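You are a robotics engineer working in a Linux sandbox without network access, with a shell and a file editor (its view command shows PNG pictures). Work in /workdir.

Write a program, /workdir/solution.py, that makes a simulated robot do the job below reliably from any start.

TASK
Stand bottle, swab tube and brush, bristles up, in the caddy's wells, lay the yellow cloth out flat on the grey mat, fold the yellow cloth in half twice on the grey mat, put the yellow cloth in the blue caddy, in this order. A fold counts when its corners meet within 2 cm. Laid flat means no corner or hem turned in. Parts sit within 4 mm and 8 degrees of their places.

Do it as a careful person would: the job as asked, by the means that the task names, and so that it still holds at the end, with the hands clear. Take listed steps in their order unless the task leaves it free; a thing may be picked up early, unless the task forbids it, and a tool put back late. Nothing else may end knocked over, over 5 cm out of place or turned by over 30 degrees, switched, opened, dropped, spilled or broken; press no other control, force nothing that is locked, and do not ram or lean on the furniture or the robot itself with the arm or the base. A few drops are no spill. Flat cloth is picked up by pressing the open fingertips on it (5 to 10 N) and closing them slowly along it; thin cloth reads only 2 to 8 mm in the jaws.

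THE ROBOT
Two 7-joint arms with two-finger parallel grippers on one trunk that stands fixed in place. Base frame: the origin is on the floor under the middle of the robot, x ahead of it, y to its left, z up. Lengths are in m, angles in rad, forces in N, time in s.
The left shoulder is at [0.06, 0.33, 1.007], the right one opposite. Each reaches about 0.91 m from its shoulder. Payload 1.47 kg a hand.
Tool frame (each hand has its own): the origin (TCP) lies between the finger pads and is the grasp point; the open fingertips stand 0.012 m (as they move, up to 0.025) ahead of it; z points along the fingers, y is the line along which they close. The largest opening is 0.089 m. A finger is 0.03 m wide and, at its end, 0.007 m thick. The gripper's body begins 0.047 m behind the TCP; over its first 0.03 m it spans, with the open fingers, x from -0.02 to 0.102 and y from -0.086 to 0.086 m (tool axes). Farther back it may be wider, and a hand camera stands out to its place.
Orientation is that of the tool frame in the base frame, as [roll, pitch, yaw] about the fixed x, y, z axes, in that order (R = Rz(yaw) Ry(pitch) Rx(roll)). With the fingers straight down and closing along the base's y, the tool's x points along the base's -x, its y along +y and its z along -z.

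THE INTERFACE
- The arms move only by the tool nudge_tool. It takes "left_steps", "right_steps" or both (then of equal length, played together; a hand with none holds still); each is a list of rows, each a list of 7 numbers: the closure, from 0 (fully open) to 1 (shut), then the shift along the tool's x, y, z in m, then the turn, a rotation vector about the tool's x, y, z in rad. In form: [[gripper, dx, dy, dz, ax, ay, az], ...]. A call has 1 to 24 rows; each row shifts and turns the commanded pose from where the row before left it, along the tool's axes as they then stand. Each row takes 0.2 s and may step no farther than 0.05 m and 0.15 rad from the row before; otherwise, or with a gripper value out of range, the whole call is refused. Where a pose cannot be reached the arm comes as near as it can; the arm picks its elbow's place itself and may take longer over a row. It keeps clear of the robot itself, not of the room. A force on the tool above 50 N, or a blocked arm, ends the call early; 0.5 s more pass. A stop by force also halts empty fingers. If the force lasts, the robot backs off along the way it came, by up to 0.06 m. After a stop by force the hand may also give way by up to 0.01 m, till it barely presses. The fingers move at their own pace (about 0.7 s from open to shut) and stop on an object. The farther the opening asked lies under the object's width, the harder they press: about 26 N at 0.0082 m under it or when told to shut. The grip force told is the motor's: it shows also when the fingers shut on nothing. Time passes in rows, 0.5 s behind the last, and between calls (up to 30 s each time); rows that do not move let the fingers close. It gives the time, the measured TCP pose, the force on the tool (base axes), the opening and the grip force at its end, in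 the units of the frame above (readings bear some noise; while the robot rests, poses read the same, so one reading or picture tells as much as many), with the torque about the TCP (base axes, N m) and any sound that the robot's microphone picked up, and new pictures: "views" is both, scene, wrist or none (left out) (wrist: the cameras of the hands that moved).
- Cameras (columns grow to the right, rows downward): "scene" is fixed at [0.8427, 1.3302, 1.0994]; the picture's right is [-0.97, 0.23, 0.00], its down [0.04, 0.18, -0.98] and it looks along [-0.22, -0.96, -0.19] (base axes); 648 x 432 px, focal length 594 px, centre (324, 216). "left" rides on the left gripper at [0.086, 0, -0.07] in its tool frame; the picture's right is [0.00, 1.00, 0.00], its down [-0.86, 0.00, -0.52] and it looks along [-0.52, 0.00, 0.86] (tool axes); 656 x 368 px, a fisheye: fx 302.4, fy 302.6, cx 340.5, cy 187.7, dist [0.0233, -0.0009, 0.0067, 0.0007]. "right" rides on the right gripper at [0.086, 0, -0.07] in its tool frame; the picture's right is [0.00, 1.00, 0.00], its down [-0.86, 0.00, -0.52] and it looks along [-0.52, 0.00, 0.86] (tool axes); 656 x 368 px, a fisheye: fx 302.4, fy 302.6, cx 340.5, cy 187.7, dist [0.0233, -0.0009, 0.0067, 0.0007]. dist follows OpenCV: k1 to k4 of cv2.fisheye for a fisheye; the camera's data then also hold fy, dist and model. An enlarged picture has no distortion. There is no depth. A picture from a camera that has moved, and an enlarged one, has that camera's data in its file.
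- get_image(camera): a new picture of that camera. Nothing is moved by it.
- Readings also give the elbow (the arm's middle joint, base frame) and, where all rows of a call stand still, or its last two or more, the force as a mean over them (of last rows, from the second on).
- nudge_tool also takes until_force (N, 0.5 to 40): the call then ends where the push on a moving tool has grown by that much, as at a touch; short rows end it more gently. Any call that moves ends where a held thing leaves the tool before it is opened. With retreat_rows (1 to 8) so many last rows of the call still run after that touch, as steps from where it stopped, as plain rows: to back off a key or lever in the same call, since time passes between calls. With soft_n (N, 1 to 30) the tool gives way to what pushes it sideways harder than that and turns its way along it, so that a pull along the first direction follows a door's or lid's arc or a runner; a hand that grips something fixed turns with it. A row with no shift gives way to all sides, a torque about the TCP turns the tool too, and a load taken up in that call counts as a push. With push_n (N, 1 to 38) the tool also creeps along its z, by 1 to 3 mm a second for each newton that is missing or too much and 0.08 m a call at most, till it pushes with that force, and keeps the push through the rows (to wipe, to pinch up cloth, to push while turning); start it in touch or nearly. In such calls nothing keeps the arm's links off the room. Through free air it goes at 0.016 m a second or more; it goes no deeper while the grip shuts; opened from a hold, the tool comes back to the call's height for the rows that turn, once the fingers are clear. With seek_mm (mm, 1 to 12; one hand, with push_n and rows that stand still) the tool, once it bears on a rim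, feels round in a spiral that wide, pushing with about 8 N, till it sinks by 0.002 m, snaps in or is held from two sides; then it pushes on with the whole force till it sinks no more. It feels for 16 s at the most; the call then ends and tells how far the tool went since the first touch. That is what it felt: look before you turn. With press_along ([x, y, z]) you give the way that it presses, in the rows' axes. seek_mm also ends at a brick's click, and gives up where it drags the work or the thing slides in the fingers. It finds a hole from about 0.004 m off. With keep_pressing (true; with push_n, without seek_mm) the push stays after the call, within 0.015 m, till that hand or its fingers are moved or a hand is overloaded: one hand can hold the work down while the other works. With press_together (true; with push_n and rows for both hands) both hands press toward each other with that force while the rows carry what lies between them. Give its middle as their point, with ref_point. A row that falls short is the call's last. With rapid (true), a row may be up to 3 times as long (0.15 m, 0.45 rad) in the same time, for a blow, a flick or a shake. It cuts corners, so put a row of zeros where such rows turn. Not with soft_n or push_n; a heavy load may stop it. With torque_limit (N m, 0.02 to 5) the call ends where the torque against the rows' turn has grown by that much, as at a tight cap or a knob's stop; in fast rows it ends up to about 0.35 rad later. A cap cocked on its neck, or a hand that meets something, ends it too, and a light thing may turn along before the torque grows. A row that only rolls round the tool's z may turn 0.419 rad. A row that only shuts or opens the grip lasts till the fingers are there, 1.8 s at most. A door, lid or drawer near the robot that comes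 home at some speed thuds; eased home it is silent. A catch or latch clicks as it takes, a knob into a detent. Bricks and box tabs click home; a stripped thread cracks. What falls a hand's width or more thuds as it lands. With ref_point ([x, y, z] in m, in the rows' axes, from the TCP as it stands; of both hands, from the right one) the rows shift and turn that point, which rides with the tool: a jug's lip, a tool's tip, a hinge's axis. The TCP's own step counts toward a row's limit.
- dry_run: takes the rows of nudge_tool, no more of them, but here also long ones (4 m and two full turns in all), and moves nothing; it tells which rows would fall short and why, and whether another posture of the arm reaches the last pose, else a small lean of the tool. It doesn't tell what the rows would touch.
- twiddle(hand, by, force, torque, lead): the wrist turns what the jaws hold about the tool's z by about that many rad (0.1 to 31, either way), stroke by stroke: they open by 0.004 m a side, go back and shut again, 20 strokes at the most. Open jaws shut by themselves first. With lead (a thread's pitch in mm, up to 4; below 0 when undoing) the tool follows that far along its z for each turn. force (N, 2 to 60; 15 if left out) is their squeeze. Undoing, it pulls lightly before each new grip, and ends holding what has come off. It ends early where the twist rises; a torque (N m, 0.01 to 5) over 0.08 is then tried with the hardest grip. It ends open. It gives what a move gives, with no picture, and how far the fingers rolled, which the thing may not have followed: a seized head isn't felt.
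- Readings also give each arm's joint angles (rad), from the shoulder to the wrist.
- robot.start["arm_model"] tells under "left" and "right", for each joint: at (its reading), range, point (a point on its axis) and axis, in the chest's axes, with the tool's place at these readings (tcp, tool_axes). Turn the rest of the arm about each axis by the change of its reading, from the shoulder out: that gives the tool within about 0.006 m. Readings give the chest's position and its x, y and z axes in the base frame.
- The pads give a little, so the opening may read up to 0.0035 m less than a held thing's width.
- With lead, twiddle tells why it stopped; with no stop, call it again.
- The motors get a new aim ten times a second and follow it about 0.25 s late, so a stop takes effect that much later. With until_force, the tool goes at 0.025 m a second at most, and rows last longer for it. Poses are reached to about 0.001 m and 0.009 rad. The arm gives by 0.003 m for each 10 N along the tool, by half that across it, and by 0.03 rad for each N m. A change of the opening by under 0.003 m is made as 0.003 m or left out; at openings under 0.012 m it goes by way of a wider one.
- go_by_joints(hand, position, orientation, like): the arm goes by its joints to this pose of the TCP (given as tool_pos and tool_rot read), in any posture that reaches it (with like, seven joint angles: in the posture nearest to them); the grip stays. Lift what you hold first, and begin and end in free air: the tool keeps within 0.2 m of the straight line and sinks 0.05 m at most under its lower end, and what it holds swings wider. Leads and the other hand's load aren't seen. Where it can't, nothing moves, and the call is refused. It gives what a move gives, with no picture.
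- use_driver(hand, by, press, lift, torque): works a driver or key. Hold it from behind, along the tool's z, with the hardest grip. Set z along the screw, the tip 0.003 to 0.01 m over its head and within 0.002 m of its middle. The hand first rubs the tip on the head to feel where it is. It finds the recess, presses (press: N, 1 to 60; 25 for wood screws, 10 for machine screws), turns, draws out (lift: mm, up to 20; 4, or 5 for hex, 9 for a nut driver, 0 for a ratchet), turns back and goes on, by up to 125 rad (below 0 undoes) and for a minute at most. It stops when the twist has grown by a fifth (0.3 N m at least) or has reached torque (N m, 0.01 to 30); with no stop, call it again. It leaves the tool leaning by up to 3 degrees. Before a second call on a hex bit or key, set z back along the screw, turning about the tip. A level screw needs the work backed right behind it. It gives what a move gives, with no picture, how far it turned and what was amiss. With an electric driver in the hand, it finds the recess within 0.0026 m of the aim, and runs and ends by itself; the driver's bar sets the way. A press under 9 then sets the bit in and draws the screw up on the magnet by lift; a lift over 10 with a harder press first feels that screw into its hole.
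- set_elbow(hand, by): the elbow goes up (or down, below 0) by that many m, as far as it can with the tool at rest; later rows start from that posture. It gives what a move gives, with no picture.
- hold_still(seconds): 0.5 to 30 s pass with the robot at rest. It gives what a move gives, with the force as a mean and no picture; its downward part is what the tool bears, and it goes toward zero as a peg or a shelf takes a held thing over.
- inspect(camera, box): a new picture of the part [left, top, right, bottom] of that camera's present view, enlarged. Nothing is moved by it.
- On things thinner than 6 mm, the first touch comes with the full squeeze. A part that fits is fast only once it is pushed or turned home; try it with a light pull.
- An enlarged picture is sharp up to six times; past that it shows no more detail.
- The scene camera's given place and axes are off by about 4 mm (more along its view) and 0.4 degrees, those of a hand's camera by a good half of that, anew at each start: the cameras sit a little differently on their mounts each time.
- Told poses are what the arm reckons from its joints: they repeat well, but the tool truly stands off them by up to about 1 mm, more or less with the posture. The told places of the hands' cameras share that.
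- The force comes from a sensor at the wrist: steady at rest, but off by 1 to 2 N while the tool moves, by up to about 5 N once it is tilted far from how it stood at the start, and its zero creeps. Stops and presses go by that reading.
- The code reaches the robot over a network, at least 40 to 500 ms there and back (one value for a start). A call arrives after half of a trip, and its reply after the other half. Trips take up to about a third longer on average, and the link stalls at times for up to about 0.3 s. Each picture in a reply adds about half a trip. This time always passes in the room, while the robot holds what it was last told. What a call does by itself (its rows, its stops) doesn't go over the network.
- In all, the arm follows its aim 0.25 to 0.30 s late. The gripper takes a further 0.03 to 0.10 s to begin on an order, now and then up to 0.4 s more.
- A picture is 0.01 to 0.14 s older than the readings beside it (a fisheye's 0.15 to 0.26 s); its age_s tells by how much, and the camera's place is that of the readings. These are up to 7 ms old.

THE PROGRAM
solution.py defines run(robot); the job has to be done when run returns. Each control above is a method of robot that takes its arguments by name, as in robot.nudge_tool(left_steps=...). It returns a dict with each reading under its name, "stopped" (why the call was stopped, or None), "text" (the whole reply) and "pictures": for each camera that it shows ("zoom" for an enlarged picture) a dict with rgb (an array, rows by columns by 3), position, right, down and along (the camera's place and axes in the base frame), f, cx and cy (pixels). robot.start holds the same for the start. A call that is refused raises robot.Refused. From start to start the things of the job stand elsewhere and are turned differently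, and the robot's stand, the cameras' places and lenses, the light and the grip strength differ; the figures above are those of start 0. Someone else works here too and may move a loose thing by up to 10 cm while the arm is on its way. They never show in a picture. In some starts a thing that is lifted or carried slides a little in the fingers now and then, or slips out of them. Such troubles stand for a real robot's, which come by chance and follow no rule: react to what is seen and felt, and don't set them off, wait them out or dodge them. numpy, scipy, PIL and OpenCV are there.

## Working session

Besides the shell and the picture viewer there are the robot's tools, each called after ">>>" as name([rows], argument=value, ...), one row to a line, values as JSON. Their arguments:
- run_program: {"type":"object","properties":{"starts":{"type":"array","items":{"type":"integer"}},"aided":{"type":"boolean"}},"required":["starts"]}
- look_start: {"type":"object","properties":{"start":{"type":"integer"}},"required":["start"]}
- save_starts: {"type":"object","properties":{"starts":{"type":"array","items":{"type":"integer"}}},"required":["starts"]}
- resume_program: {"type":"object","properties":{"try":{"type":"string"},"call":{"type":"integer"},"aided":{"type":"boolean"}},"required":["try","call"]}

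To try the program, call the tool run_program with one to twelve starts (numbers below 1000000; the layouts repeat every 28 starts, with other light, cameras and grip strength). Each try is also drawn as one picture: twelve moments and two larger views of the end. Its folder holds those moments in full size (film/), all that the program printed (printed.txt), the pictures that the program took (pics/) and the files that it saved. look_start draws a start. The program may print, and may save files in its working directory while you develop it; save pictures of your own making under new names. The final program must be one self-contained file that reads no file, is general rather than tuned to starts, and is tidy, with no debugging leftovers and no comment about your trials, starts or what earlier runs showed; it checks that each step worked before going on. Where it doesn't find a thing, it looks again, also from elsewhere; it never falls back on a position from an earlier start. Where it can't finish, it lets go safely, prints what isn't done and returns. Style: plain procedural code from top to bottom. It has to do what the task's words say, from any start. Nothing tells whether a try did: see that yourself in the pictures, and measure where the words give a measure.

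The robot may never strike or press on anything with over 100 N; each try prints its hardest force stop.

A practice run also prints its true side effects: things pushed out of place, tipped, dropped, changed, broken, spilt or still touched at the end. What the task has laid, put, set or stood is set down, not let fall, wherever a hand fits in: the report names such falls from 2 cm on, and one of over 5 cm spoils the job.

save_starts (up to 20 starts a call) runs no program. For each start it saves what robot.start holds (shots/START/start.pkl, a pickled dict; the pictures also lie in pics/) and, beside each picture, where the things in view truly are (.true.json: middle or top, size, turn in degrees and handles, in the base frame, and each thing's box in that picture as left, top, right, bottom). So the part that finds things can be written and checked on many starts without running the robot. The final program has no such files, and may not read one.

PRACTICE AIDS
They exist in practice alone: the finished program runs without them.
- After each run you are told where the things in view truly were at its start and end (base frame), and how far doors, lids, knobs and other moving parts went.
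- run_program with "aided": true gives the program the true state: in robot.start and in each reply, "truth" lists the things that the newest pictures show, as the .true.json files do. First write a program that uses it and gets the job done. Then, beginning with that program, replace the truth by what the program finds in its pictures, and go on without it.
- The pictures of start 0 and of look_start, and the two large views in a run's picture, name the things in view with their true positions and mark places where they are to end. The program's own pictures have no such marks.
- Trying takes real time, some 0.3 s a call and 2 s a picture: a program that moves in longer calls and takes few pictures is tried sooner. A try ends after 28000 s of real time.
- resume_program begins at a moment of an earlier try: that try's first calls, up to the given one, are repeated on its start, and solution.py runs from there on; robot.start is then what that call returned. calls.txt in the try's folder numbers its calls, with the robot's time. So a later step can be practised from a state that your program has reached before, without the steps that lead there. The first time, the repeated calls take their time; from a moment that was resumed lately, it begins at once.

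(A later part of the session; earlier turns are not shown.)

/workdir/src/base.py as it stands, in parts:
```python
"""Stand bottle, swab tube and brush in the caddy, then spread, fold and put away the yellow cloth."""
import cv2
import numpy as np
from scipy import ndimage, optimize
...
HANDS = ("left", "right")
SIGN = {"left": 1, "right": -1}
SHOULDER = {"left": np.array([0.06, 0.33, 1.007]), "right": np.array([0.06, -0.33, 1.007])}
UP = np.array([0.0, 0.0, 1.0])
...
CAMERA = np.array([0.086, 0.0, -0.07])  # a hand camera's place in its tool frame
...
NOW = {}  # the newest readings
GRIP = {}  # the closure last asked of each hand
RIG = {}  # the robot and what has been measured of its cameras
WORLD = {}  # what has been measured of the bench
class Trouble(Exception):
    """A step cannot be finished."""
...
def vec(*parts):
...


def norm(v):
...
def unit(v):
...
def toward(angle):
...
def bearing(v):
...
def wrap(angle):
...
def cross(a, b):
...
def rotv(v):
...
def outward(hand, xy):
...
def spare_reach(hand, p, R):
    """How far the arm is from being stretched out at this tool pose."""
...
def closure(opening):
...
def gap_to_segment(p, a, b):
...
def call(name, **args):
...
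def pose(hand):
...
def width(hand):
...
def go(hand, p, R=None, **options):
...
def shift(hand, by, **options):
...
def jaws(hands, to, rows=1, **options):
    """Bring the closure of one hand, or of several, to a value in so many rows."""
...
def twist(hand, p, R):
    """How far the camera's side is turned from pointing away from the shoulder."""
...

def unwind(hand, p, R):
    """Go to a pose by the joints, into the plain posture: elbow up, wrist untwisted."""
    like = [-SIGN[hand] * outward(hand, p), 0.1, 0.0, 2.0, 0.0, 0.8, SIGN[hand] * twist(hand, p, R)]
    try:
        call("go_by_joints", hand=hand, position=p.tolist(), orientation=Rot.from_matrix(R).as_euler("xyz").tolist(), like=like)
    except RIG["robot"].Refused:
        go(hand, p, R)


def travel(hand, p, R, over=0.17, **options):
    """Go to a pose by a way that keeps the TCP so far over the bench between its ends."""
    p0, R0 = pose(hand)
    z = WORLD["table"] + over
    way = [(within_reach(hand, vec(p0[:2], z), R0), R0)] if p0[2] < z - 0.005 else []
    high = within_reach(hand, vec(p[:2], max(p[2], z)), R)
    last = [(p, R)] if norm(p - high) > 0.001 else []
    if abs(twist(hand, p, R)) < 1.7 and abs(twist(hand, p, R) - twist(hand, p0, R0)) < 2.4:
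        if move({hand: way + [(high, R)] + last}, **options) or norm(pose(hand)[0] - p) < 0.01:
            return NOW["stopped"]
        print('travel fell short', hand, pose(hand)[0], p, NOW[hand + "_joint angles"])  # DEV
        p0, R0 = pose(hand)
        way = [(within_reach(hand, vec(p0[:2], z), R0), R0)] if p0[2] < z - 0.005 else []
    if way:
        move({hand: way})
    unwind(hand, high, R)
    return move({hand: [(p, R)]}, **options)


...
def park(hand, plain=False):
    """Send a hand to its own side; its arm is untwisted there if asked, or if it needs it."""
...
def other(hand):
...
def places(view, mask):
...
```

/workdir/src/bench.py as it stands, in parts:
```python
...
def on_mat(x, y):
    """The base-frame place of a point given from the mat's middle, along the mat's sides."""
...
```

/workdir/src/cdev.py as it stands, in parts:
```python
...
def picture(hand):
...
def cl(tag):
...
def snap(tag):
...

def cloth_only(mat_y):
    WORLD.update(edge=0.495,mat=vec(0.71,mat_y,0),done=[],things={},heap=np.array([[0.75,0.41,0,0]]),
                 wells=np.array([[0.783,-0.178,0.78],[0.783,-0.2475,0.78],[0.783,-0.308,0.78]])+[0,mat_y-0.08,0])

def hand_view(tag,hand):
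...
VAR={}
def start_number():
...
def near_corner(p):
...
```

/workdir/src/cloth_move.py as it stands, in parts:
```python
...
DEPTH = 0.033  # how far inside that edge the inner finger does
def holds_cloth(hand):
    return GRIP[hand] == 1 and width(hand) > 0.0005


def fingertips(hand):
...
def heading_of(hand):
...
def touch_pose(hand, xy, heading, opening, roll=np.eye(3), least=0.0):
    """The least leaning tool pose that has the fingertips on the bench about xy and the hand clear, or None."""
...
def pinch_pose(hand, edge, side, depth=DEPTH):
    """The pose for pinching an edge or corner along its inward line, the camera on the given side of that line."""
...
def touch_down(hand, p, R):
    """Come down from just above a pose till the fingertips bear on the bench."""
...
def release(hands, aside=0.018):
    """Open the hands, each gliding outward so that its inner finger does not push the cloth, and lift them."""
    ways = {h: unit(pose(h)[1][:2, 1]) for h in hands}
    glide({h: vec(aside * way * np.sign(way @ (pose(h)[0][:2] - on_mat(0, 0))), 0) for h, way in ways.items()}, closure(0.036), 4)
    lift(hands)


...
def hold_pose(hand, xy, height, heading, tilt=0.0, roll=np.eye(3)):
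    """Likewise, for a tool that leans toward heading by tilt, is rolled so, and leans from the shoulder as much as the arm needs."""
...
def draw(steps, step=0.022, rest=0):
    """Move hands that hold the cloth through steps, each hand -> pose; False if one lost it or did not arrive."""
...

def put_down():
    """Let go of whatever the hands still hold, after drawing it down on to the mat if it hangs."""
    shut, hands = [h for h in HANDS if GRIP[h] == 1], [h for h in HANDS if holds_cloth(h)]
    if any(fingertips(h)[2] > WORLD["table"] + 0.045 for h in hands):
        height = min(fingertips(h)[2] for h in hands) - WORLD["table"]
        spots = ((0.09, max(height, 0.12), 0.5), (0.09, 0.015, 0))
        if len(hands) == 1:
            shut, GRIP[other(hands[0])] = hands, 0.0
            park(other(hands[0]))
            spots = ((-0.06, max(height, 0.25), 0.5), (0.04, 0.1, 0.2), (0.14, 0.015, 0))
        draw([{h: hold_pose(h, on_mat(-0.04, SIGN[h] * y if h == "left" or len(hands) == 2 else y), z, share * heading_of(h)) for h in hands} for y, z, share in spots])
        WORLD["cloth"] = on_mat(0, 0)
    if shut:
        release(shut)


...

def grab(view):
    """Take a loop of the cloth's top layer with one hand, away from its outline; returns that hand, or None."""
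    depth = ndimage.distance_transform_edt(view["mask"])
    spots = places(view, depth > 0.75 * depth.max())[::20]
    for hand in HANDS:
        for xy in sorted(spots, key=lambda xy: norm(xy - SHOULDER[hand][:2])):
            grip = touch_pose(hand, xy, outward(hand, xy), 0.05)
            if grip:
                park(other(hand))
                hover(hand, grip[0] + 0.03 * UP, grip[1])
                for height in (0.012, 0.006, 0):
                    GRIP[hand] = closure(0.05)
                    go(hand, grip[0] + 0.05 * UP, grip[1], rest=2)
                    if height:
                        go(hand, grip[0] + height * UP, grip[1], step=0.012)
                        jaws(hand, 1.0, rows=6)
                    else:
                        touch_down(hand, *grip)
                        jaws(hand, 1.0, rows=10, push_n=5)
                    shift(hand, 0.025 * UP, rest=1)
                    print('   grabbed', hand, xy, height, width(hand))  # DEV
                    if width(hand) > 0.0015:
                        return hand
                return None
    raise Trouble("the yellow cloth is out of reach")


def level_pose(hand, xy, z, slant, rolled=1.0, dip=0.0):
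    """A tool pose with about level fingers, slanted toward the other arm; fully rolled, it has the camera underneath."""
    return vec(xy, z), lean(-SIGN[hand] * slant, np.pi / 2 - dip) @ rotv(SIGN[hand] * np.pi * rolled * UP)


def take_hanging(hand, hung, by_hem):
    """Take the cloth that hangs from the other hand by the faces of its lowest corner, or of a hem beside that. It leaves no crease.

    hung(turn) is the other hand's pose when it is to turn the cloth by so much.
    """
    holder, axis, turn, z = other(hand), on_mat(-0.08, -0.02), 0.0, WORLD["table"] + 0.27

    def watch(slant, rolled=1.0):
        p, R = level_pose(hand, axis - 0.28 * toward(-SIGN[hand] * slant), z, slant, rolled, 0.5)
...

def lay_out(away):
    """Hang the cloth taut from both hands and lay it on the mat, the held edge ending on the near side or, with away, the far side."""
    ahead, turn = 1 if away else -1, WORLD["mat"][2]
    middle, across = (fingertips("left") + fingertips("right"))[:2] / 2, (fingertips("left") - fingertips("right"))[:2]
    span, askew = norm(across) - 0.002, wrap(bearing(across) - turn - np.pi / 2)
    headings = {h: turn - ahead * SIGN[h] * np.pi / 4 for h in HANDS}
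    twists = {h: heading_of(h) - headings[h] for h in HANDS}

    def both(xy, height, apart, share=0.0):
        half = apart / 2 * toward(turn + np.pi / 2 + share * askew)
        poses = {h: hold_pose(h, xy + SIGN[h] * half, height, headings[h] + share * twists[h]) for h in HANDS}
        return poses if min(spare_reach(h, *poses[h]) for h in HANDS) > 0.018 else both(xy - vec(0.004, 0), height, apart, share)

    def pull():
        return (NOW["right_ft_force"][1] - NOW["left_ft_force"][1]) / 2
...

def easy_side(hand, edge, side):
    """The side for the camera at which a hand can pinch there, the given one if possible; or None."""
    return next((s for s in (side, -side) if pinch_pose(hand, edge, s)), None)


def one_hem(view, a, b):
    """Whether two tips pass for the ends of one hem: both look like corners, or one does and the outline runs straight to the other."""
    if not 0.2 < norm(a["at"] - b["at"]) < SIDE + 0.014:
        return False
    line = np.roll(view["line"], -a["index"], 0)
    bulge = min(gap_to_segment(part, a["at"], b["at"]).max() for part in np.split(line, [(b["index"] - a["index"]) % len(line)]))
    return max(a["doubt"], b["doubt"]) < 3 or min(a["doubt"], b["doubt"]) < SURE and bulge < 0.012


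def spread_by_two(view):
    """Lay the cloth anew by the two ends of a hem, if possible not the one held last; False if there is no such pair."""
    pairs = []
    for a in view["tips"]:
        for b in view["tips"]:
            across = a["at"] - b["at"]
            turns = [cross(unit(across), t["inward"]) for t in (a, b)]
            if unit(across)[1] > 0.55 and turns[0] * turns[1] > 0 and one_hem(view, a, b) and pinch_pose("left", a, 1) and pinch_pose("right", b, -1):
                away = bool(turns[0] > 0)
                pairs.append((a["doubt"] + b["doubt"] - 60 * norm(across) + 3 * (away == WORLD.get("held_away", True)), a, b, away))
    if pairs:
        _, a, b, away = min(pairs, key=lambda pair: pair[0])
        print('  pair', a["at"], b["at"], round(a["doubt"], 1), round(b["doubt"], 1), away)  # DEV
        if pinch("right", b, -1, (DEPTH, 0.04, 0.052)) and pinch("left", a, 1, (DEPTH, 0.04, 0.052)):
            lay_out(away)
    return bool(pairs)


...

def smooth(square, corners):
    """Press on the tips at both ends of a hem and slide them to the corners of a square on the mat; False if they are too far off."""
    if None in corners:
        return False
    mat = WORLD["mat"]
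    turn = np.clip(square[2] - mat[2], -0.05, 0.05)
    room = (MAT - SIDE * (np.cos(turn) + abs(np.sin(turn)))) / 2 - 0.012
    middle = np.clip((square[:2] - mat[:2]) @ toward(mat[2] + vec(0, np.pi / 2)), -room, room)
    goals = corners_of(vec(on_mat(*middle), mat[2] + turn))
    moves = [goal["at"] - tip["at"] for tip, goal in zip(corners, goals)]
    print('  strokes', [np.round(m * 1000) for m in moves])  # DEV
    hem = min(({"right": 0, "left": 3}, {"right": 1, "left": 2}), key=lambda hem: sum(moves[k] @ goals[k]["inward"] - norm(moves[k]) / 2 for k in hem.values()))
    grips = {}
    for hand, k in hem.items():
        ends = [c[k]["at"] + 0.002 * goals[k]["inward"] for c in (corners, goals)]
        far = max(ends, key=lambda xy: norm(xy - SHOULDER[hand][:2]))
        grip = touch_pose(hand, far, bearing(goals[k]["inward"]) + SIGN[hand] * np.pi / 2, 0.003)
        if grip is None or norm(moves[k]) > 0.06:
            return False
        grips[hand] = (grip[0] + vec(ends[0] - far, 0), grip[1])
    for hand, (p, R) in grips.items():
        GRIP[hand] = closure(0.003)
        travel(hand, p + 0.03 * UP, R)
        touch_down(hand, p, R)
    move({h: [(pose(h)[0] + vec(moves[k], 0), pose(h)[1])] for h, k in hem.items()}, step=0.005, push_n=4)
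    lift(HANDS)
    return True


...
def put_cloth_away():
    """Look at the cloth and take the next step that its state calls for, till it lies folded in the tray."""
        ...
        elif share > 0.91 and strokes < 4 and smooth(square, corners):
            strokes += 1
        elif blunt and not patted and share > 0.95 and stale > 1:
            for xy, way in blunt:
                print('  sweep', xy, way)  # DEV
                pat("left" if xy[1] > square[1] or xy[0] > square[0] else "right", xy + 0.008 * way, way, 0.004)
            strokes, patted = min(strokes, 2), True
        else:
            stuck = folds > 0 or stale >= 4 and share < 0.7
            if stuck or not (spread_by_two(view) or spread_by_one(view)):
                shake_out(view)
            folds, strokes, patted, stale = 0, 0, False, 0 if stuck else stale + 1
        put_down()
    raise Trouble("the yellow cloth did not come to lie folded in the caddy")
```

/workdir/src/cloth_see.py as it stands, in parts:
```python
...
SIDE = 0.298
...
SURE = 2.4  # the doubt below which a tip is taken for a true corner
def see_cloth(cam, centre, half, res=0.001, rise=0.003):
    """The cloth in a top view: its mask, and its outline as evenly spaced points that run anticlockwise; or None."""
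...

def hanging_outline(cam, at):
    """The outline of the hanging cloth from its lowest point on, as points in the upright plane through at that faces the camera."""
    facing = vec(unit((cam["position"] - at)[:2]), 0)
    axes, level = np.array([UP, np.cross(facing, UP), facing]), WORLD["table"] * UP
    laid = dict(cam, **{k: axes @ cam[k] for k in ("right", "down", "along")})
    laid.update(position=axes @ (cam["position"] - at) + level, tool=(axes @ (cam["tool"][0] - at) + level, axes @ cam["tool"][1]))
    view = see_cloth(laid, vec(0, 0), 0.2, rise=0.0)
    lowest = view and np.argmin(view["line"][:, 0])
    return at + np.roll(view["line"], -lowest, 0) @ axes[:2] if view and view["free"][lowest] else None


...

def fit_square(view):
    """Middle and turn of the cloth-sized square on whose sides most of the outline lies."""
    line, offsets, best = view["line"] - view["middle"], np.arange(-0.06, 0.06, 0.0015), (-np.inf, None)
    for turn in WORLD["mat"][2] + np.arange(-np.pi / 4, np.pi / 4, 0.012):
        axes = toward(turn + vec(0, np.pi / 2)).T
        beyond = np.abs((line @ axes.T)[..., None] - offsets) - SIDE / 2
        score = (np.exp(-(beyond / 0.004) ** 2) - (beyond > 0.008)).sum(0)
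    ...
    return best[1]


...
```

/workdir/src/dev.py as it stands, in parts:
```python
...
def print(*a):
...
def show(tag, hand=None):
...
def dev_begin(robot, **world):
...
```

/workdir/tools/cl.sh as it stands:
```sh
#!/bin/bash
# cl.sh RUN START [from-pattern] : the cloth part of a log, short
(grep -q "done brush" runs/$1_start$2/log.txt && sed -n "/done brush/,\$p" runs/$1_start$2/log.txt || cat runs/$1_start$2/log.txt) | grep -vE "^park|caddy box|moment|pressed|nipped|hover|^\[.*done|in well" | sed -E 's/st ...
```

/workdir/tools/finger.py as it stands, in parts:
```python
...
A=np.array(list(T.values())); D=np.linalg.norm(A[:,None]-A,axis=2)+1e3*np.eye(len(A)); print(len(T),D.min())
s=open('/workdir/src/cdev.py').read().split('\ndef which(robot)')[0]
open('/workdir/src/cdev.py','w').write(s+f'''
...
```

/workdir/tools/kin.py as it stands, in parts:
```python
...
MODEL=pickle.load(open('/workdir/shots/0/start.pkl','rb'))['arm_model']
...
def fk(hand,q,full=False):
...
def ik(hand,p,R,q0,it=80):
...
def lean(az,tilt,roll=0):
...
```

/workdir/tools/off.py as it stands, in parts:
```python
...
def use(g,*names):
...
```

View /workdir/out/t.jpg

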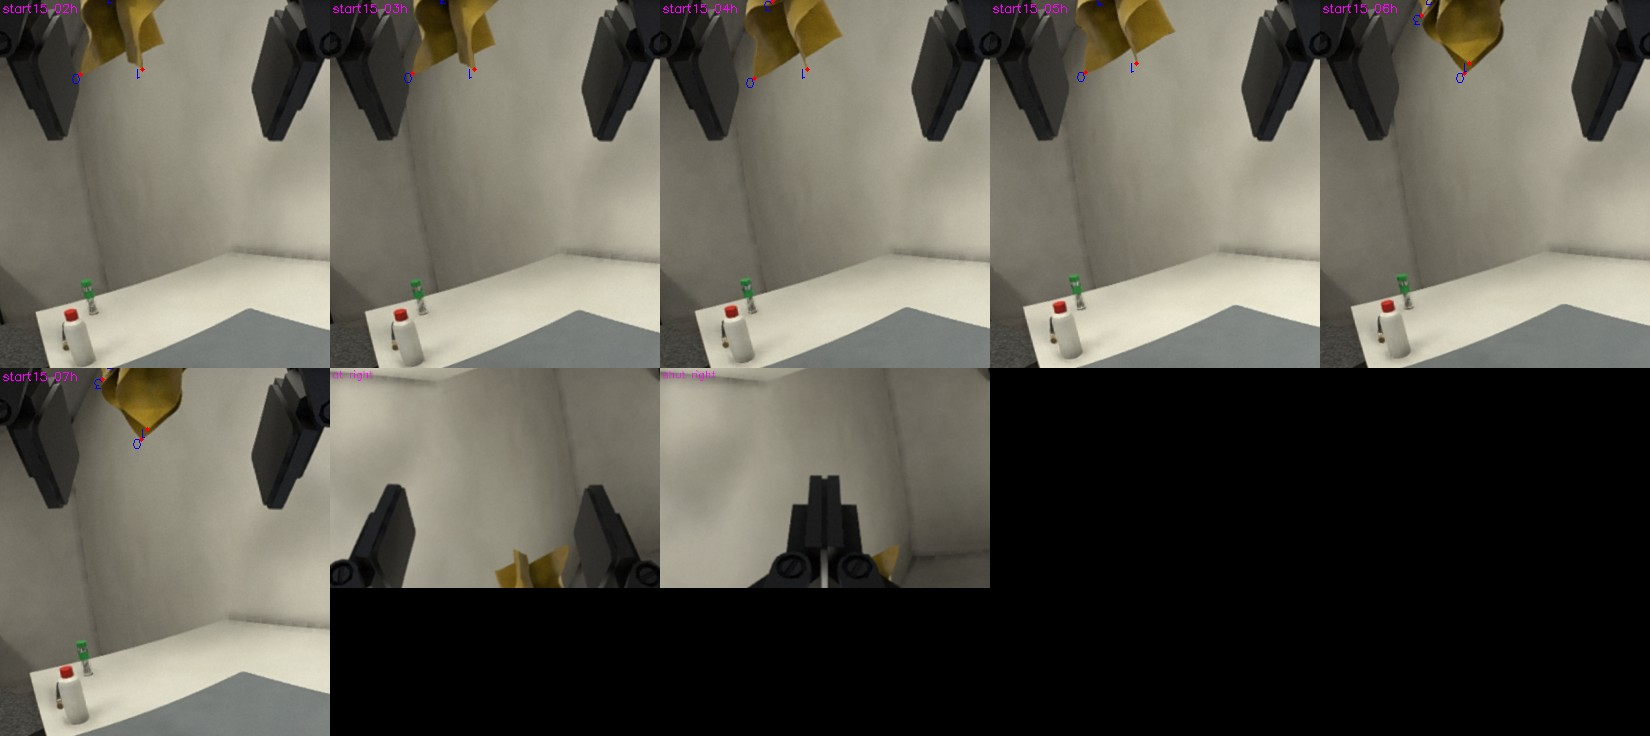

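```bash
cd /workdir && grep -h "^real" runs/071*/log.txt runs/074*/log.txt | tr '\n' ' '; python3 - <<'E'
import sys; sys.path.insert(0,'tools')
from kin import *
np.set_printoptions(precision=2,suppress=True,linewidth=200)
rng=np.array(MODEL['right']['range']); rs=np.random.RandomState(0)
CAM=np.array([0.086,0,-0.07])
for sl,dip,z in ((0.9,0.5,1.0),(1.2,0.5,1.0),(1.5,0.5,1.0),(0.9,0,0.93),(1.2,0,0.93),(1.5,0,0.93),(1.2,0,1.12)):
    R=lean(sl,np.pi/2-dip,np.pi); ax=np.array([0.63,0.06,z])
    p=ax-0.28*np.array([np.cos(sl),np.sin(sl),0])-R@CAM if dip else ax
    sols=[]
    for k in range(150):
        q,e=ik('right',p,R,rs.uniform(rng[:,0],rng[:,1]),60)
        if e<1e-3 and q[1]>0:
            P,T,pts,axs=fk('right',q,True)
            sols.append((np.minimum(q-rng[:,0],rng[:,1]-q).min(),q,pts[3],pts[4]))
    sols.sort(key=lambda s:-s[0]); print(sl,dip,z)
    seen=[]
    for m,q,el,wr in sols:
        if all(np.abs(q-s).max()>1.2 for s in seen) and len(seen)<4: seen.append(q); print('   %.2f'%m,q,el,wr)
E
```

```text
real 3091.1914949417114 sim 1048.0 real 2383.018461227417 sim 1020.0 real 1344.347582101822 sim 668.5 real 2368.441666126251 sim 1051.8 real 2992.0474033355713 sim 1057.9 real 2168.7917578220367 sim 924.3 real 1746.1171379089355 sim 923.8 real 2673.1001150608063 sim 1005.8 real 1965.7915127277374 sim 825.9 real 2267.031626701355 sim 1027.2 real 1324.6849920749664 sim 660.5 real 3452.8243181705475 sim 1053.3 real 329.58268117904663 90.2 real 210.10015416145325 66.1 0.9 0.5 1.0
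   0.92 [-1.25  0.7   2.    2.24  1.94 -0.28  0.61] [ 0.16 -0.48  1.24] [ 0.37 -0.2   1.22]
   0.87 [ 0.65  0.03 -0.58  2.29 -1.49 -0.72 -2.15] [ 0.12 -0.32  1.3 ] [ 0.42 -0.3   1.12]
   0.73 [ 2.3   0.65 -2.09  2.43  1.85  0.95  1.38] [-0.01 -0.18  1.26] [ 0.33 -0.2   1.17]
   0.59 [-1.48  0.62  2.03  2.57  0.4  -0.14  2.14] [ 0.12 -0.48  1.26] [ 0.32 -0.22  1.12]
1.2 0.5 1.0
   0.98 [ 1.87  0.23 -1.81  2.18  1.5   1.09  1.19] [ 0.09 -0.26  1.3 ] [ 0.43 -0.27  1.18]
   0.97 [-1.64  0.17  1.87  2.19  1.23  0.73  1.27] [ 0.11 -0.37  1.3 ] [ 0.42 -0.27  1.18]
   0.81 [-0.55  0.47  0.65  1.74 -2.12 -0.85 -1.85] [ 0.22 -0.39  1.25] [ 0.55 -0.34  1.14]
   0.75 [-0.88  1.23  1.86  1.71  2.3  -0.77 -0.38] [ 0.27 -0.51  1.12] [ 0.53 -0.29  1.22]
1.5 0.5 1.0
   1.41 [ 0.42  0.32 -0.46  1.75  1.27  1.37  1.15] [ 0.19 -0.3   1.27] [ 0.53 -0.31  1.19]
   1.36 [-0.81  0.46  1.03  1.8   0.8   1.    1.34] [ 0.2  -0.41  1.26] [ 0.53 -0.32  1.18]
   0.78 [ 1.02  1.28 -1.8   1.79  2.27  2.3   1.31] [ 0.25 -0.12  1.1 ] [ 0.53 -0.32  1.18]
   0.37 [-0.38  1.29  1.67  0.77  2.63 -1.29 -1.08] [ 0.34 -0.39  1.09] [ 0.67 -0.32  1.19]
0.9 0 0.93
   0.58 [-0.32  1.27  0.99  1.96 -0.6  -0.85  2.48] [ 0.35 -0.38  1.07] [ 0.44 -0.1   0.87]
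   0.54 [-0.49  1.01  1.14  1.91  2.52  0.59 -0.41] [ 0.31 -0.41  1.14] [ 0.5  -0.15  1.  ]
   0.32 [ 0.66  0.96 -0.33  1.8  -0.43 -1.31 -2.73] [ 0.28 -0.18  1.13] [ 0.5  -0.15  0.86]
   0.27 [ 1.17  0.66 -0.75  2.04  2.79  1.17  0.6 ] [ 0.17 -0.15  1.21] [ 0.44 -0.11  0.99]
1.2 0 0.93
   1.14 [-0.35  0.85  0.9   1.84  1.92  0.71  0.29] [ 0.3  -0.37  1.18] [ 0.52 -0.16  1.  ]
   0.76 [ 0.66  0.62 -0.33  1.91  2.3   1.27  0.6 ] [ 0.24 -0.21  1.22] [ 0.5  -0.15  0.99]
   0.28 [-0.64  1.78  1.44  1.96 -0.52 -0.14  1.85] [ 0.32 -0.46  0.94] [ 0.47 -0.14  0.91]
   0.25 [ 0.01  1.09  0.39  1.54 -1.2  -1.03 -2.81] [ 0.34 -0.31  1.1 ] [ 0.56 -0.18  0.86]
1.5 0 0.93
   1.21 [ 0.29  0.74 -0.01  1.66  1.84  1.34  0.71] [ 0.29 -0.26  1.19] [ 0.56 -0.18  0.99]
   0.81 [-0.53  1.25  1.23  1.7   0.94  0.57  0.84] [ 0.33 -0.43  1.08] [ 0.56 -0.18  0.98]
   0.54 [ 0.04  1.52  0.68  0.61 -2.1  -1.11 -2.04] [ 0.35 -0.29  0.98] [ 0.68 -0.19  0.9 ]
   0.28 [ 0.    1.78  1.95  0.5   2.71 -1.04 -1.58] [ 0.35 -0.28  0.97] [ 0.69 -0.19  0.93]
1.2 0 1.12
   1.33 [-0.59  0.64  1.3   1.79  1.73  0.45  0.7 ] [ 0.24 -0.39  1.23] [ 0.49 -0.15  1.18]
   1.01 [ 0.51  0.27 -0.12  1.84  2.05  0.95  0.89] [ 0.18 -0.27  1.28] [ 0.49 -0.15  1.17]
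   0.74 [-0.64  1.32  1.6   1.95 -0.31 -0.12  2.13] [ 0.32 -0.46  1.08] [ 0.48 -0.15  1.08]
   0.71 [ 0.04  0.7   0.31  1.5  -1.29 -0.95 -2.34] [ 0.29 -0.3   1.2 ] [ 0.59 -0.19  1.07]
```

```bash
cd /workdir && grep -h grabbed runs/074*/log.txt; python3 - <<'E'
s=open('src/cloth_see.py').read()
def sub(a,b,new):
    global s
    i=s.index(a); j=s.index(b,i); s=s[:i]+new+s[j:]
sub('def hanging_outline','def fit_square','''def hanging_outlines(cam, at):
    """The outline of the hanging cloth, in the upright plane through at that faces the camera, once from each of its lowest tips on."""
    facing = vec(unit((cam["position"] - at)[:2]), 0)
    axes, level = np.array([UP, np.cross(facing, UP), facing]), WORLD["table"] * UP
    laid = dict(cam, **{k: axes @ cam[k] for k in ("right", "down", "along")})
    laid.update(position=axes @ (cam["position"] - at) + level, tool=(axes @ (cam["tool"][0] - at) + level, axes @ cam["tool"][1]))
    view = see_cloth(laid, vec(0, 0), 0.2, rise=0.0)
    if view is None:
        return []
    z = view["line"][:, 0]
    low = np.flatnonzero((z == ndimage.minimum_filter1d(z, 15, mode="wrap")) & view["free"] & (z < z.min() + 0.03) & (z < z.max() - 0.065))
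    return [at + np.roll(view["line"], -i, 0) @ axes[:2] for i in low[:4]]


def sighted(cams, points):
    """The place nearest to the sight lines from cameras through points, and by how much they miss it."""
    across = [np.eye(3) - np.outer(*[unit(p - cam["position"])] * 2) for cam, p in zip(cams, points)]
    place = np.linalg.solve(sum(across), sum(a @ p for a, p in zip(across, points)))
    return place, max(norm(a @ (place - p)) for a, p in zip(across, points))


def lowest_corner(cams, at, rise):
    """The hanging cloth's lowest corner in three pictures: its tip and the points of its two hems so much higher; or None."""
    for _ in range(2):
        found = [(*sighted(cams, [line[0] for line in lines]), lines) for lines in product(*(hanging_outlines(cam, at) for cam in cams))]
        print('   tips', [(f[0], round(f[1], 4)) for f in found if f[1] < 0.01])  # DEV
        found = [f for f in found if f[1] < 0.005 and norm(f[0] - at) < 0.2]
        if not found:
            return None
        at, _, lines = min(found, key=lambda f: f[0][2] + 5 * f[1])
    first, *others = (line[np.flatnonzero(line[:, 2] > line[0, 2] + rise)[[0, -1]]] for line in lines)
    pairs = [[sighted(cams, points) for points in zip(first, *ends)] for ends in product(*((e, e[::-1]) for e in others))]
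    hems = min(pairs, key=lambda pair: abs(unit(pair[0][0] - at) @ unit(pair[1][0] - at)) + 100 * (pair[0][1] + pair[1][1]))
    print('   lowest', at, near_corner(at), [(np.round(1000 * (h[0] - at)).tolist(), round(h[1], 4)) for h in hems])  # DEV
    return at, hems[0][0], hems[1][0]


''')
open('src/cloth_see.py','w').write(s)
s=open('src/base.py').read()
s=s.replace('import cv2\n','from itertools import product\n\nimport cv2\n',1)
sub('def unwind','def travel','''def unwind(hand, p, R, wrist=None):
    """Go to a pose by the joints, the elbow up and the wrist's joints near the given angles, or else untwisted."""
    like = [-SIGN[hand] * outward(hand, p), 0.1, 0.0, 2.0, *(wrist or (0.0, 0.8, SIGN[hand] * twist(hand, p, R)))]
    try:
        call("go_by_joints", hand=hand, position=p.tolist(), orientation=Rot.from_matrix(R).as_euler("xyz").tolist(), like=like)
    except RIG["robot"].Refused as why:
        print('   refused', why)  # DEV
        go(hand, p, R)


''')
open('src/base.py','w').write(s)
s=open('src/cloth_move.py').read()
s=s.replace('''    return GRIP[hand] == 1 and width(hand) > 0.0005''','''    return GRIP[hand] == 1 and (width(hand) > 0.0005 or VAR.get(hand))''')
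s=s.replace('''    ways = {h: unit(pose(h)[1][:2, 1]) for h in hands}''','''    for h in hands: VAR[h] = False  # DEV
    ways = {h: unit(pose(h)[1][:2, 1]) for h in hands}''')
sub('def grab(view)','def lay_out(away)','''def grab(view):
    """Take a loop of the cloth's top layer with one hand, away from its outline; returns that hand, or None."""
    depth = ndimage.distance_transform_edt(view["mask"])
    spots = places(view, depth > 0.75 * depth.max())[::20]
    for hand in HANDS:
        for xy in sorted(spots, key=lambda xy: norm(xy - SHOULDER[hand][:2])):
            grip = touch_pose(hand, xy, outward(hand, xy), 0.055)
            if grip:
                p, R = grip
                park(other(hand))
                GRIP[hand] = closure(0.055)
                travel(hand, p + 0.06 * UP, R)
                go(hand, p + 0.007 * UP, R, step=0.012)
                jaws(hand, 1.0, rows=7)
                shift(hand, 0.025 * UP, rest=1)
                print('   grabbed', hand, xy, 'w', width(hand) * 1000)  # DEV
                if width(hand) < 0.0018:
                    jaws(hand, closure(0.055), rows=3)
                    touch_down(hand, p, R)
                    jaws(hand, 1.0, rows=11, push_n=6)
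                    shift(hand, 0.025 * UP, rest=1)
                    print('   grabbed again', 'w', width(hand) * 1000)  # DEV
                return hand if holds_cloth(hand) else None
    raise Trouble("the yellow cloth is out of reach")


def level(hand, slant, dip=0.0):
    """Tool axes with the camera underneath and the fingers about level, slanted toward the other arm."""
    return lean(-SIGN[hand] * slant, np.pi / 2 - dip) @ rotv(np.pi * UP)


def take_hanging(hand, hung, z, by_hem):
    """Take the hanging cloth by the faces of its lowest corner, about at z, or of a hem beside that, which leaves no crease.

    hung(turn) is the pose in which the other hand holds the cloth turned by so much. False if it was not taken.
    """
    holder, axis, turn = other(hand), fingertips(other(hand))[:2], 0.0

    def watch(slant):
        R = level(hand, slant, 0.5)
        return vec(axis - 0.28 * toward(-SIGN[hand] * slant), max(z + 0.01, WORLD["table"] + 0.13)) - R @ CAMERA, R

    GRIP[hand], slants = closure(0.075), [0.85, 1.2, 1.55]
    jaws(hand, GRIP[hand])
    unwind(hand, *watch(1.2), wrist=(1.6, 1.1, 1.1))
    for _ in range(5):
        cams = []
        for slant in slants:
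            go(hand, *watch(slant), rest=1)
            cams.append(picture(hand))
            snap('h'); print('   watch', hand, round(1000 * norm(pose(hand)[0] - watch(slant)[0])), NOW[hand + "_joint angles"])  # DEV
        slants.reverse()
        found, askew = lowest_corner(cams, vec(axis, z), 0.055 if by_hem else 0.025), 0.6
        if found:
            tip, near, far = found[0], *sorted(found[1:], key=lambda p: p[:2] @ toward(-SIGN[hand] * 1.2))
            z, askew = tip[2], wrap(2 * (bearing(far - near) + SIGN[hand] * 1.2)) / 2
            print('   askew', round(askew, 2), 'turn', round(turn, 2))  # DEV
            if abs(askew) < 0.85:
                R = level(hand, 1.2 - SIGN[hand] * np.clip(askew, -0.3, 0.35))
                p = near if by_hem else tip + 0.018 * UP - 0.006 * R[:, 2]
                p[2] = max(p[2], WORLD["table"] + 0.135)
                go(hand, p - 0.13 * R[:, 2], R)
                go(hand, p, R, step=0.02, rest=1)
                hand_view('at', hand)  # DEV
                jaws(hand, 1.0, rows=6)
                jaws(hand, 1.0, rows=2)
                hand_view('shut', hand); print('   taken', hand, 'w', width(hand) * 1000, round(1000 * norm(pose(hand)[0] - p)), NOW[hand + "_joint angles"], near_corner(p))  # DEV
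                VAR[hand] = by_hem or int(near_corner(p)[3:]) < 40  # DEV
                if holds_cloth(hand):
                    return True
                askew = 0.3
                jaws(hand, closure(0.075), rows=3)
                go(hand, p - 0.13 * R[:, 2], R)
        aims = [np.clip(turn - askew + k * np.pi, -0.9, 0.9) for k in (-1, 0, 1)]
        turns = np.linspace(turn, min(aims, key=lambda t: abs(np.sin(askew + t - turn))), 4)
        turn = turns[-1]
        if not draw([{holder: hung(t)} for t in turns[1:]], rest=4):
            break
    return False


def blend(a, b, t):
    return a @ rotv(t * Rot.from_matrix(a.T @ b).as_rotvec())


def swing_level(goal):
    """Bring two hands that hold the cloth one above the other to poses side by side, along arcs that keep their distance."""
    start = {h: pose(h) for h in HANDS}
    middles, gaps = ([(pair["left"][0] + side * pair["right"][0]) / 2 for pair in (start, goal)] for side in (1, -1))
    steps = []
    for t in np.linspace(0.2, 1, 5):
        gap = unit(gaps[0] + t * (gaps[1] - gaps[0])) * (norm(gaps[0]) + np.sqrt(t) * (norm(gaps[1]) - norm(gaps[0])) - 0.03 * t * (1 - t))
        steps.append({h: (middles[0] + t * (middles[1] - middles[0]) + SIGN[h] * gap, blend(start[h][1], goal[h][1], t)) for h in HANDS})
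    return draw(steps, 0.03)


def expose_hem(view):
    """Get a free hem out of a heap: hang the cloth from a corner, take it near the opposite one too and lay it down doubled.

    The line between the hands is then beside the diagonal, so the larger half stands out with two of its corners.
    """
    first = grab(view)
    if first is None:
        return
    second, axis, height = other(first), on_mat(-0.08, -0.02), 0.53
    start, WORLD["cloth"] = fingertips(first)[:2], on_mat(0, 0)

    def by_loop(turn):
        return hold_pose(first, axis, height, outward(first, axis) + turn)

    def by_corner(turn):
        return hold_pose(second, axis, height, outward(second, axis) + turn, 1.0)

    if not (draw([{first: hold_pose(first, start + 0.3 * (axis - start), 0.3, heading_of(first))}, {first: by_loop(0)}], 0.03)
            and take_hanging(second, by_loop, WORLD["table"] + 0.28, False)):
        return
    span = max(0.75 * norm(pose("left")[0] - pose("right")[0]), 0.17)
    if not swing_level({first: hold_pose(first, axis + vec(0, SIGN[first] * (span - 0.05)), 0.15, outward(first, axis) + SIGN[first] * 1.2),
                        second: hold_pose(second, axis + vec(0, SIGN[second] * 0.05), 0.2, outward(second, axis), 1.0)}):
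        return
    cl('handed'); show('handed'); print(NOW[second + "_joint angles"])  # DEV
    jaws(first, closure(0.05), rows=3)
    VAR[first] = False  # DEV
    shift(first, vec(0, SIGN[first] * 0.08, 0.08))
    park(first)
    if not (draw([{second: by_corner(0)}], 0.03) and take_hanging(first, by_corner, WORLD["table"] + 0.14, True)):
        return
    span, turn = norm(pose("left")[0] - pose("right")[0]) - 0.012, WORLD["mat"][2] + 0.3

    def both(back, height):
        middle = on_mat(0.07, 0.06) - back * toward(turn)
        return {h: hold_pose(h, middle + SIGN[h] * span / 2 * toward(turn + np.pi / 2), height, turn + SIGN[h] * 1.3) for h in HANDS}

    if swing_level(both(0.17, 0.3)):
        cl('doubled'); show('doubled'); print(span, NOW["left_joint angles"], NOW["right_joint angles"])  # DEV
        draw([both(*spot) for spot in ((0.26, 0.28), (0.26, 0.235), (0.2, 0.175), (0.12, 0.11), (0.04, 0.045), (0, 0.025))], 0.02)


''')
s=s.replace('''    headings = {h: turn - ahead * SIGN[h] * np.pi / 4 for h in HANDS}
''','''    headings = {h: turn - SIGN[h] * np.pi * (0.75 if away else 0.25) + SIGN[h] * np.pi / 2 for h in HANDS}
''')
sub('def easy_side','def smooth(','''def one_hem(view, a, b):
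    """Whether two tips pass for the ends of one hem: both look like corners, and the outline runs straight between them."""
    line = np.roll(view["line"], -a["index"], 0)
    bulge = min(gap_to_segment(part, a["at"], b["at"]).max() for part in np.split(line, [(b["index"] - a["index"]) % len(line) or 1]))
    return 0.255 < norm(a["at"] - b["at"]) < SIDE + 0.014 and a["doubt"] + b["doubt"] < 2 * SURE and bulge < 0.02


def spread(view):
    """Lay the cloth anew by the two ends of a hem, if possible not the one held last; False if there is no such pair."""
    print('  tips', [(t["at"], round(float(t["doubt"]), 1), near_corner(t["at"])) for t in view["tips"] if t["doubt"] < 5])  # DEV
    pairs = []
    for a, b in product(view["tips"], repeat=2):
        across = a["at"] - b["at"]
        turns = [cross(unit(across), t["inward"]) for t in (a, b)]
        if unit(across)[1] > 0.45 and turns[0] * turns[1] > 0 and one_hem(view, a, b) and pinch_pose("left", a, 1) and pinch_pose("right", b, -1):
            away = bool(turns[0] > 0)
            pairs.append((a["doubt"] + b["doubt"] - 60 * norm(across) + 3 * (away == WORLD.get("held_away", True)), a, b, away))
    if pairs:
        _, a, b, away = min(pairs, key=lambda pair: pair[0])
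        print('  pair', a["at"], b["at"], round(a["doubt"], 1), round(b["doubt"], 1), away)  # DEV
        if pinch("right", b, -1, (DEPTH, 0.04, 0.052)) and pinch("left", a, 1, (DEPTH, 0.04, 0.052)):
            lay_out(away)
    return bool(pairs)


''')
sub('            stuck = folds > 0','        put_down()\n    raise','''            if folds or not spread(view):
                expose_hem(view)
            folds, strokes, patted, stale = 0, 0, False, stale + 1
''')
open('src/cloth_move.py','w').write(s)
s=open('src/cdev.py').read()
s=s.replace('''def cloth_only(mat_y):
''','''def cloth_only(mat_y):
    mat_y=mat_y or (0.13 if start_number() in (1,8,9,16,27) else 0.08)
''')
open('src/cdev.py','w').write(s)
E
cat > src/c25.py <<'E'
def run(robot):
    dev_begin(robot); t0=_tm.time()
    cloth_only(0.08); VAR.update(limit=170,short=0.007)
    park('left',True); park('right',True)
    try:
        put_cloth_away()
    except Trouble as e:
        print('TROUBLE',e)
    print('real',_tm.time()-t0,NOW['time'])

def fold_lengthwise(square): raise Trouble('FLAT')
def smooth(*a): raise Trouble('OPEN')
_eh=expose_hem
def expose_hem(view):
    if NOW['time']>60: raise Trouble('dev limit')
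    return _eh(view)
def pinch(*a): raise Trouble('PAIR')
E
python3 tools/build.py base bench items cloth_see cloth_move dev cdev c25; sed -i 's/; s\/0\\.(\[0-9\]{3})\[0-9\]+\/.\\1\/g/; s\/\\b0\\.([0-9]{3})[0-9]+\/.\\1\/g/' tools/cl.sh; tail -1 tools/cl.sh | cut -c150-
python3 - <<'E'
import sys; sys.path.insert(0,'/workdir/tools')
from off import *
use(globals(),'base','bench','items','cloth_see','cloth_move')
import kin
WORLD.update(edge=0.495,mat=vec(0.71,0.08,0)); axis=on_mat(-0.08,-0.02)
for h in HANDS:
  for t in (-0.9,0,0.9):
    p,R=hold_pose(h,axis,0.53,outward(h,axis)+t,1.0); print(h,t,p,round(np.arccos(-R[2,2]),2),round(spare_reach(h,p,R),3))
  R=level(h,1.2,0.5); p=vec(axis-0.28*toward(-SIGN[h]*1.2),1.0)-R@CAMERA
  print(kin.ik(h,p,R,[0.4,0.1,0,2,1.6,1.1,1.1]))
E
```

```text
   grabbed left [0.731 0.387] 0.012 0.0023
   grabbed left [0.715 0.434] 0.012 0.0018
caddy box|moment|pressed|nipped|hover|^\[.*done|in well" | sed -E 's/stop= \| //; s/np.float64//g; s/array//g; s/open [0-9.]* top [0-9.]* //; s/ gf=[^|]*//g; s/\b0\.([0-9]{3})[0-9]+/.\1/g; s/  */ /g' | tr -d "'" | cut -c1-${3:-150}
left -0.9 [0.6253 0.0802 1.2979] 1.0 0.053
left 0 [0.6113 0.0689 1.2979] 1.0 0.139
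left 0.9 [0.6114 0.0509 1.2979] 1.0 0.053
(array([ 0.1234, -0.042 , -0.275 ,  2.1654,  1.216 ,  1.1375,  1.1505]), np.float64(1.2492515635535466e-06))
right -0.9 [0.6096 0.0657 1.2974] 1.04 0.02
right 0 [0.6129 0.0483 1.2979] 1.0 0.095
right 0.9 [0.6279 0.0389 1.2974] 1.04 0.02
(array([ 0.2937, -0.0436, -0.1272,  2.1822,  1.3535,  0.8778,  1.2203]), np.float64(6.68893298830322e-06))
```

>>> run_program(starts=[2,5,11,15,20,21], aided=true)

```text
start 2: the program ran to its end; ended at 163 s after 84 calls; force stops 0; side effects: none; picture: runs/075_start2/film.png
truly, at the start (base frame, m): flux cleaner bottle middle [0.576, 0.331, 0.79], turned -107.0 degrees; swab tube middle [0.517, 0.233, 0.784], turned -88.0 degrees; flux brush middle [0.563, 0.466, 0.747], turned 175.0 degrees; yellow cloth middle [0.773, 0.434, 0.76], its own corners [[0.787, 0.468, 0.741], [0.857, 0.396, 0.769], [0.834, 0.377, 0.784], [0.643, 0.454, 0.741]], 28% lying open; grey mat top [0.71, 0.08, 0.742], turned -90.0 degrees; blue caddy top [0.647, -0.24, 0.744], turned -90.0 degrees; blue caddy middle [0.675, -0.24, 0.76], turned -90.0 degrees
truly, at the end (base frame, m): flux cleaner bottle middle [0.576, 0.331, 0.79], turned -107.0 degrees; swab tube middle [0.517, 0.233, 0.784], turned -88.0 degrees; flux brush middle [0.563, 0.466, 0.747], turned 175.0 degrees; yellow cloth middle [0.627, 0.099, 0.759], its own corners [[0.668, 0.149, 0.743], [0.668, 0.264, 0.742], [0.691, 0.086, 0.745], [0.637, 0.019, 0.752]], 30% lying open; grey mat top [0.71, 0.08, 0.742], turned -90.0 degrees; blue caddy top [0.647, -0.24, 0.744], turned -90.0 degrees

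start 5: the program ran to its end; ended at 100 s after 58 calls; force stops 0; side effects: none; picture: runs/075_start5/film.png
truly, at the start (base frame, m): flux cleaner bottle middle [0.588, 0.319, 0.79], turned -92.0 degrees; swab tube middle [0.53, 0.367, 0.784], turned 91.0 degrees; flux brush middle [0.529, 0.479, 0.747], turned 174.0 degrees; yellow cloth middle [0.767, 0.403, 0.759], its own corners [[0.784, 0.443, 0.741], [0.841, 0.381, 0.757], [0.837, 0.345, 0.767], [0.653, 0.42, 0.741]], 29% lying open; grey mat top [0.71, 0.08, 0.742], turned -90.0 degrees; blue caddy top [0.647, -0.24, 0.744], turned -90.0 degrees; blue caddy middle [0.675, -0.24, 0.76], turned -90.0 degrees
truly, at the end (base frame, m): flux cleaner bottle middle [0.588, 0.319, 0.79], turned -92.0 degrees; swab tube middle [0.53, 0.367, 0.784], turned 91.0 degrees; flux brush middle [0.529, 0.479, 0.747], turned 174.0 degrees; yellow cloth middle [0.686, 0.152, 0.762], its own corners [[0.746, 0.067, 0.743], [0.674, 0.012, 0.747], [0.694, 0.067, 0.769], [0.62, 0.237, 0.746]], 29% lying open; grey mat top [0.71, 0.08, 0.742], turned -90.0 degrees; blue caddy top [0.647, -0.24, 0.744], turned -90.0 degrees

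start 11: the program ran to its end; ended at 116 s after 58 calls; force stops 0; side effects: none; picture: runs/075_start11/film.png
truly, at the start (base frame, m): flux cleaner bottle middle [0.548, 0.312, 0.79], turned 16.0 degrees; swab tube middle [0.701, 0.574, 0.784], turned -40.0 degrees; flux brush middle [0.544, 0.473, 0.747], turned 171.0 degrees; yellow cloth middle [0.774, 0.381, 0.759], its own corners [[0.803, 0.418, 0.741], [0.856, 0.328, 0.741], [0.83, 0.313, 0.746], [0.647, 0.42, 0.741]], 29% lying open; grey mat top [0.71, 0.08, 0.742], turned -90.0 degrees; blue caddy top [0.647, -0.24, 0.744], turned -90.0 degrees; blue caddy middle [0.675, -0.24, 0.76], turned -90.0 degrees
truly, at the end (base frame, m): flux cleaner bottle middle [0.548, 0.312, 0.79], turned 16.0 degrees; swab tube middle [0.701, 0.574, 0.784], turned -40.0 degrees; flux brush middle [0.544, 0.473, 0.747], turned 171.0 degrees; yellow cloth middle [0.711, 0.158, 0.759], its own corners [[0.686, 0.158, 0.753], [0.731, 0.046, 0.743], [0.64, 0.114, 0.743], [0.667, 0.175, 0.745]], 26% lying open; grey mat top [0.71, 0.08, 0.742], turned -90.0 degrees; blue caddy top [0.647, -0.24, 0.744], turned -90.0 degrees

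start 15: the program ran to its end; ended at 110 s after 58 calls; force stops 0; side effects: none; picture: runs/075_start15/film.png
truly, at the start (base frame, m): flux cleaner bottle middle [0.559, 0.315, 0.79], turned -172.0 degrees; swab tube middle [0.637, 0.544, 0.784], turned -3.0 degrees; flux brush middle [0.547, 0.441, 0.747], turned 171.0 degrees; yellow cloth middle [0.788, 0.373, 0.755], its own corners [[0.828, 0.393, 0.741], [0.864, 0.334, 0.758], [0.84, 0.307, 0.767], [0.66, 0.429, 0.741]], 30% lying open; grey mat top [0.71, 0.08, 0.742], turned -90.0 degrees; blue caddy top [0.647, -0.24, 0.744], turned -90.0 degrees; blue caddy middle [0.675, -0.24, 0.76], turned -90.0 degrees
truly, at the end (base frame, m): flux cleaner bottle middle [0.559, 0.315, 0.79], turned -172.0 degrees; swab tube middle [0.637, 0.544, 0.784], turned -3.0 degrees; flux brush middle [0.547, 0.441, 0.747], turned 171.0 degrees; yellow cloth middle [0.683, 0.164, 0.757], its own corners [[0.675, 0.072, 0.743], [0.722, 0.081, 0.745], [0.649, 0.109, 0.754], [0.61, 0.161, 0.746]], 24% lying open; grey mat top [0.71, 0.08, 0.742], turned -90.0 degrees; blue caddy top [0.647, -0.24, 0.744], turned -90.0 degrees

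start 20: the program ran to its end; ended at 97 s after 58 calls; force stops 0; side effects: none; picture: runs/075_start20/film.png
truly, at the start (base frame, m): flux cleaner bottle middle [0.569, 0.31, 0.79], turned 80.0 degrees; swab tube middle [0.545, 0.384, 0.784], turned -84.0 degrees; flux brush middle [0.545, 0.483, 0.747], turned -168.0 degrees; yellow cloth middle [0.749, 0.373, 0.76], its own corners [[0.779, 0.406, 0.741], [0.839, 0.322, 0.759], [0.807, 0.309, 0.748], [0.627, 0.417, 0.741]], 28% lying open; grey mat top [0.71, 0.08, 0.742], turned -90.0 degrees; blue caddy top [0.647, -0.24, 0.744], turned -90.0 degrees; blue caddy middle [0.675, -0.24, 0.76], turned -90.0 degrees
truly, at the end (base frame, m): flux cleaner bottle middle [0.569, 0.31, 0.79], turned 80.0 degrees; swab tube middle [0.545, 0.384, 0.784], turned -84.0 degrees; flux brush middle [0.545, 0.483, 0.747], turned -168.0 degrees; yellow cloth middle [0.687, 0.162, 0.758], its own corners [[0.702, 0.137, 0.743], [0.655, 0.055, 0.747], [0.696, 0.114, 0.775], [0.619, 0.134, 0.761]], 21% lying open; grey mat top [0.71, 0.08, 0.742], turned -90.0 degrees; blue caddy top [0.647, -0.24, 0.744], turned -90.0 degrees

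start 21: the program ran to its end; ended at 111 s after 57 calls; force stops 0; side effects: none; picture: runs/075_start21/film.png
truly, at the start (base frame, m): flux cleaner bottle middle [0.544, 0.303, 0.79], turned -148.0 degrees; swab tube middle [0.524, 0.404, 0.784], turned 0.0 degrees; flux brush middle [0.562, 0.514, 0.747], turned -175.0 degrees; yellow cloth middle [0.754, 0.369, 0.758], its own corners [[0.78, 0.403, 0.741], [0.832, 0.339, 0.753], [0.798, 0.313, 0.786], [0.642, 0.447, 0.741]], 27% lying open; grey mat top [0.71, 0.08, 0.742], turned -90.0 degrees; blue caddy top [0.647, -0.24, 0.744], turned -90.0 degrees
truly, at the end (base frame, m): flux cleaner bottle middle [0.544, 0.303, 0.79], turned -148.0 degrees; swab tube middle [0.524, 0.404, 0.784], turned 0.0 degrees; flux brush middle [0.562, 0.514, 0.747], turned -175.0 degrees; yellow cloth middle [0.654, 0.154, 0.76], its own corners [[0.686, 0.125, 0.743], [0.62, 0.059, 0.788], [0.704, 0.137, 0.765], [0.582, 0.111, 0.76]], 21% lying open; grey mat top [0.71, 0.08, 0.742], turned -90.0 degrees; blue caddy top [0.647, -0.24, 0.744], turned -90.0 degrees
```

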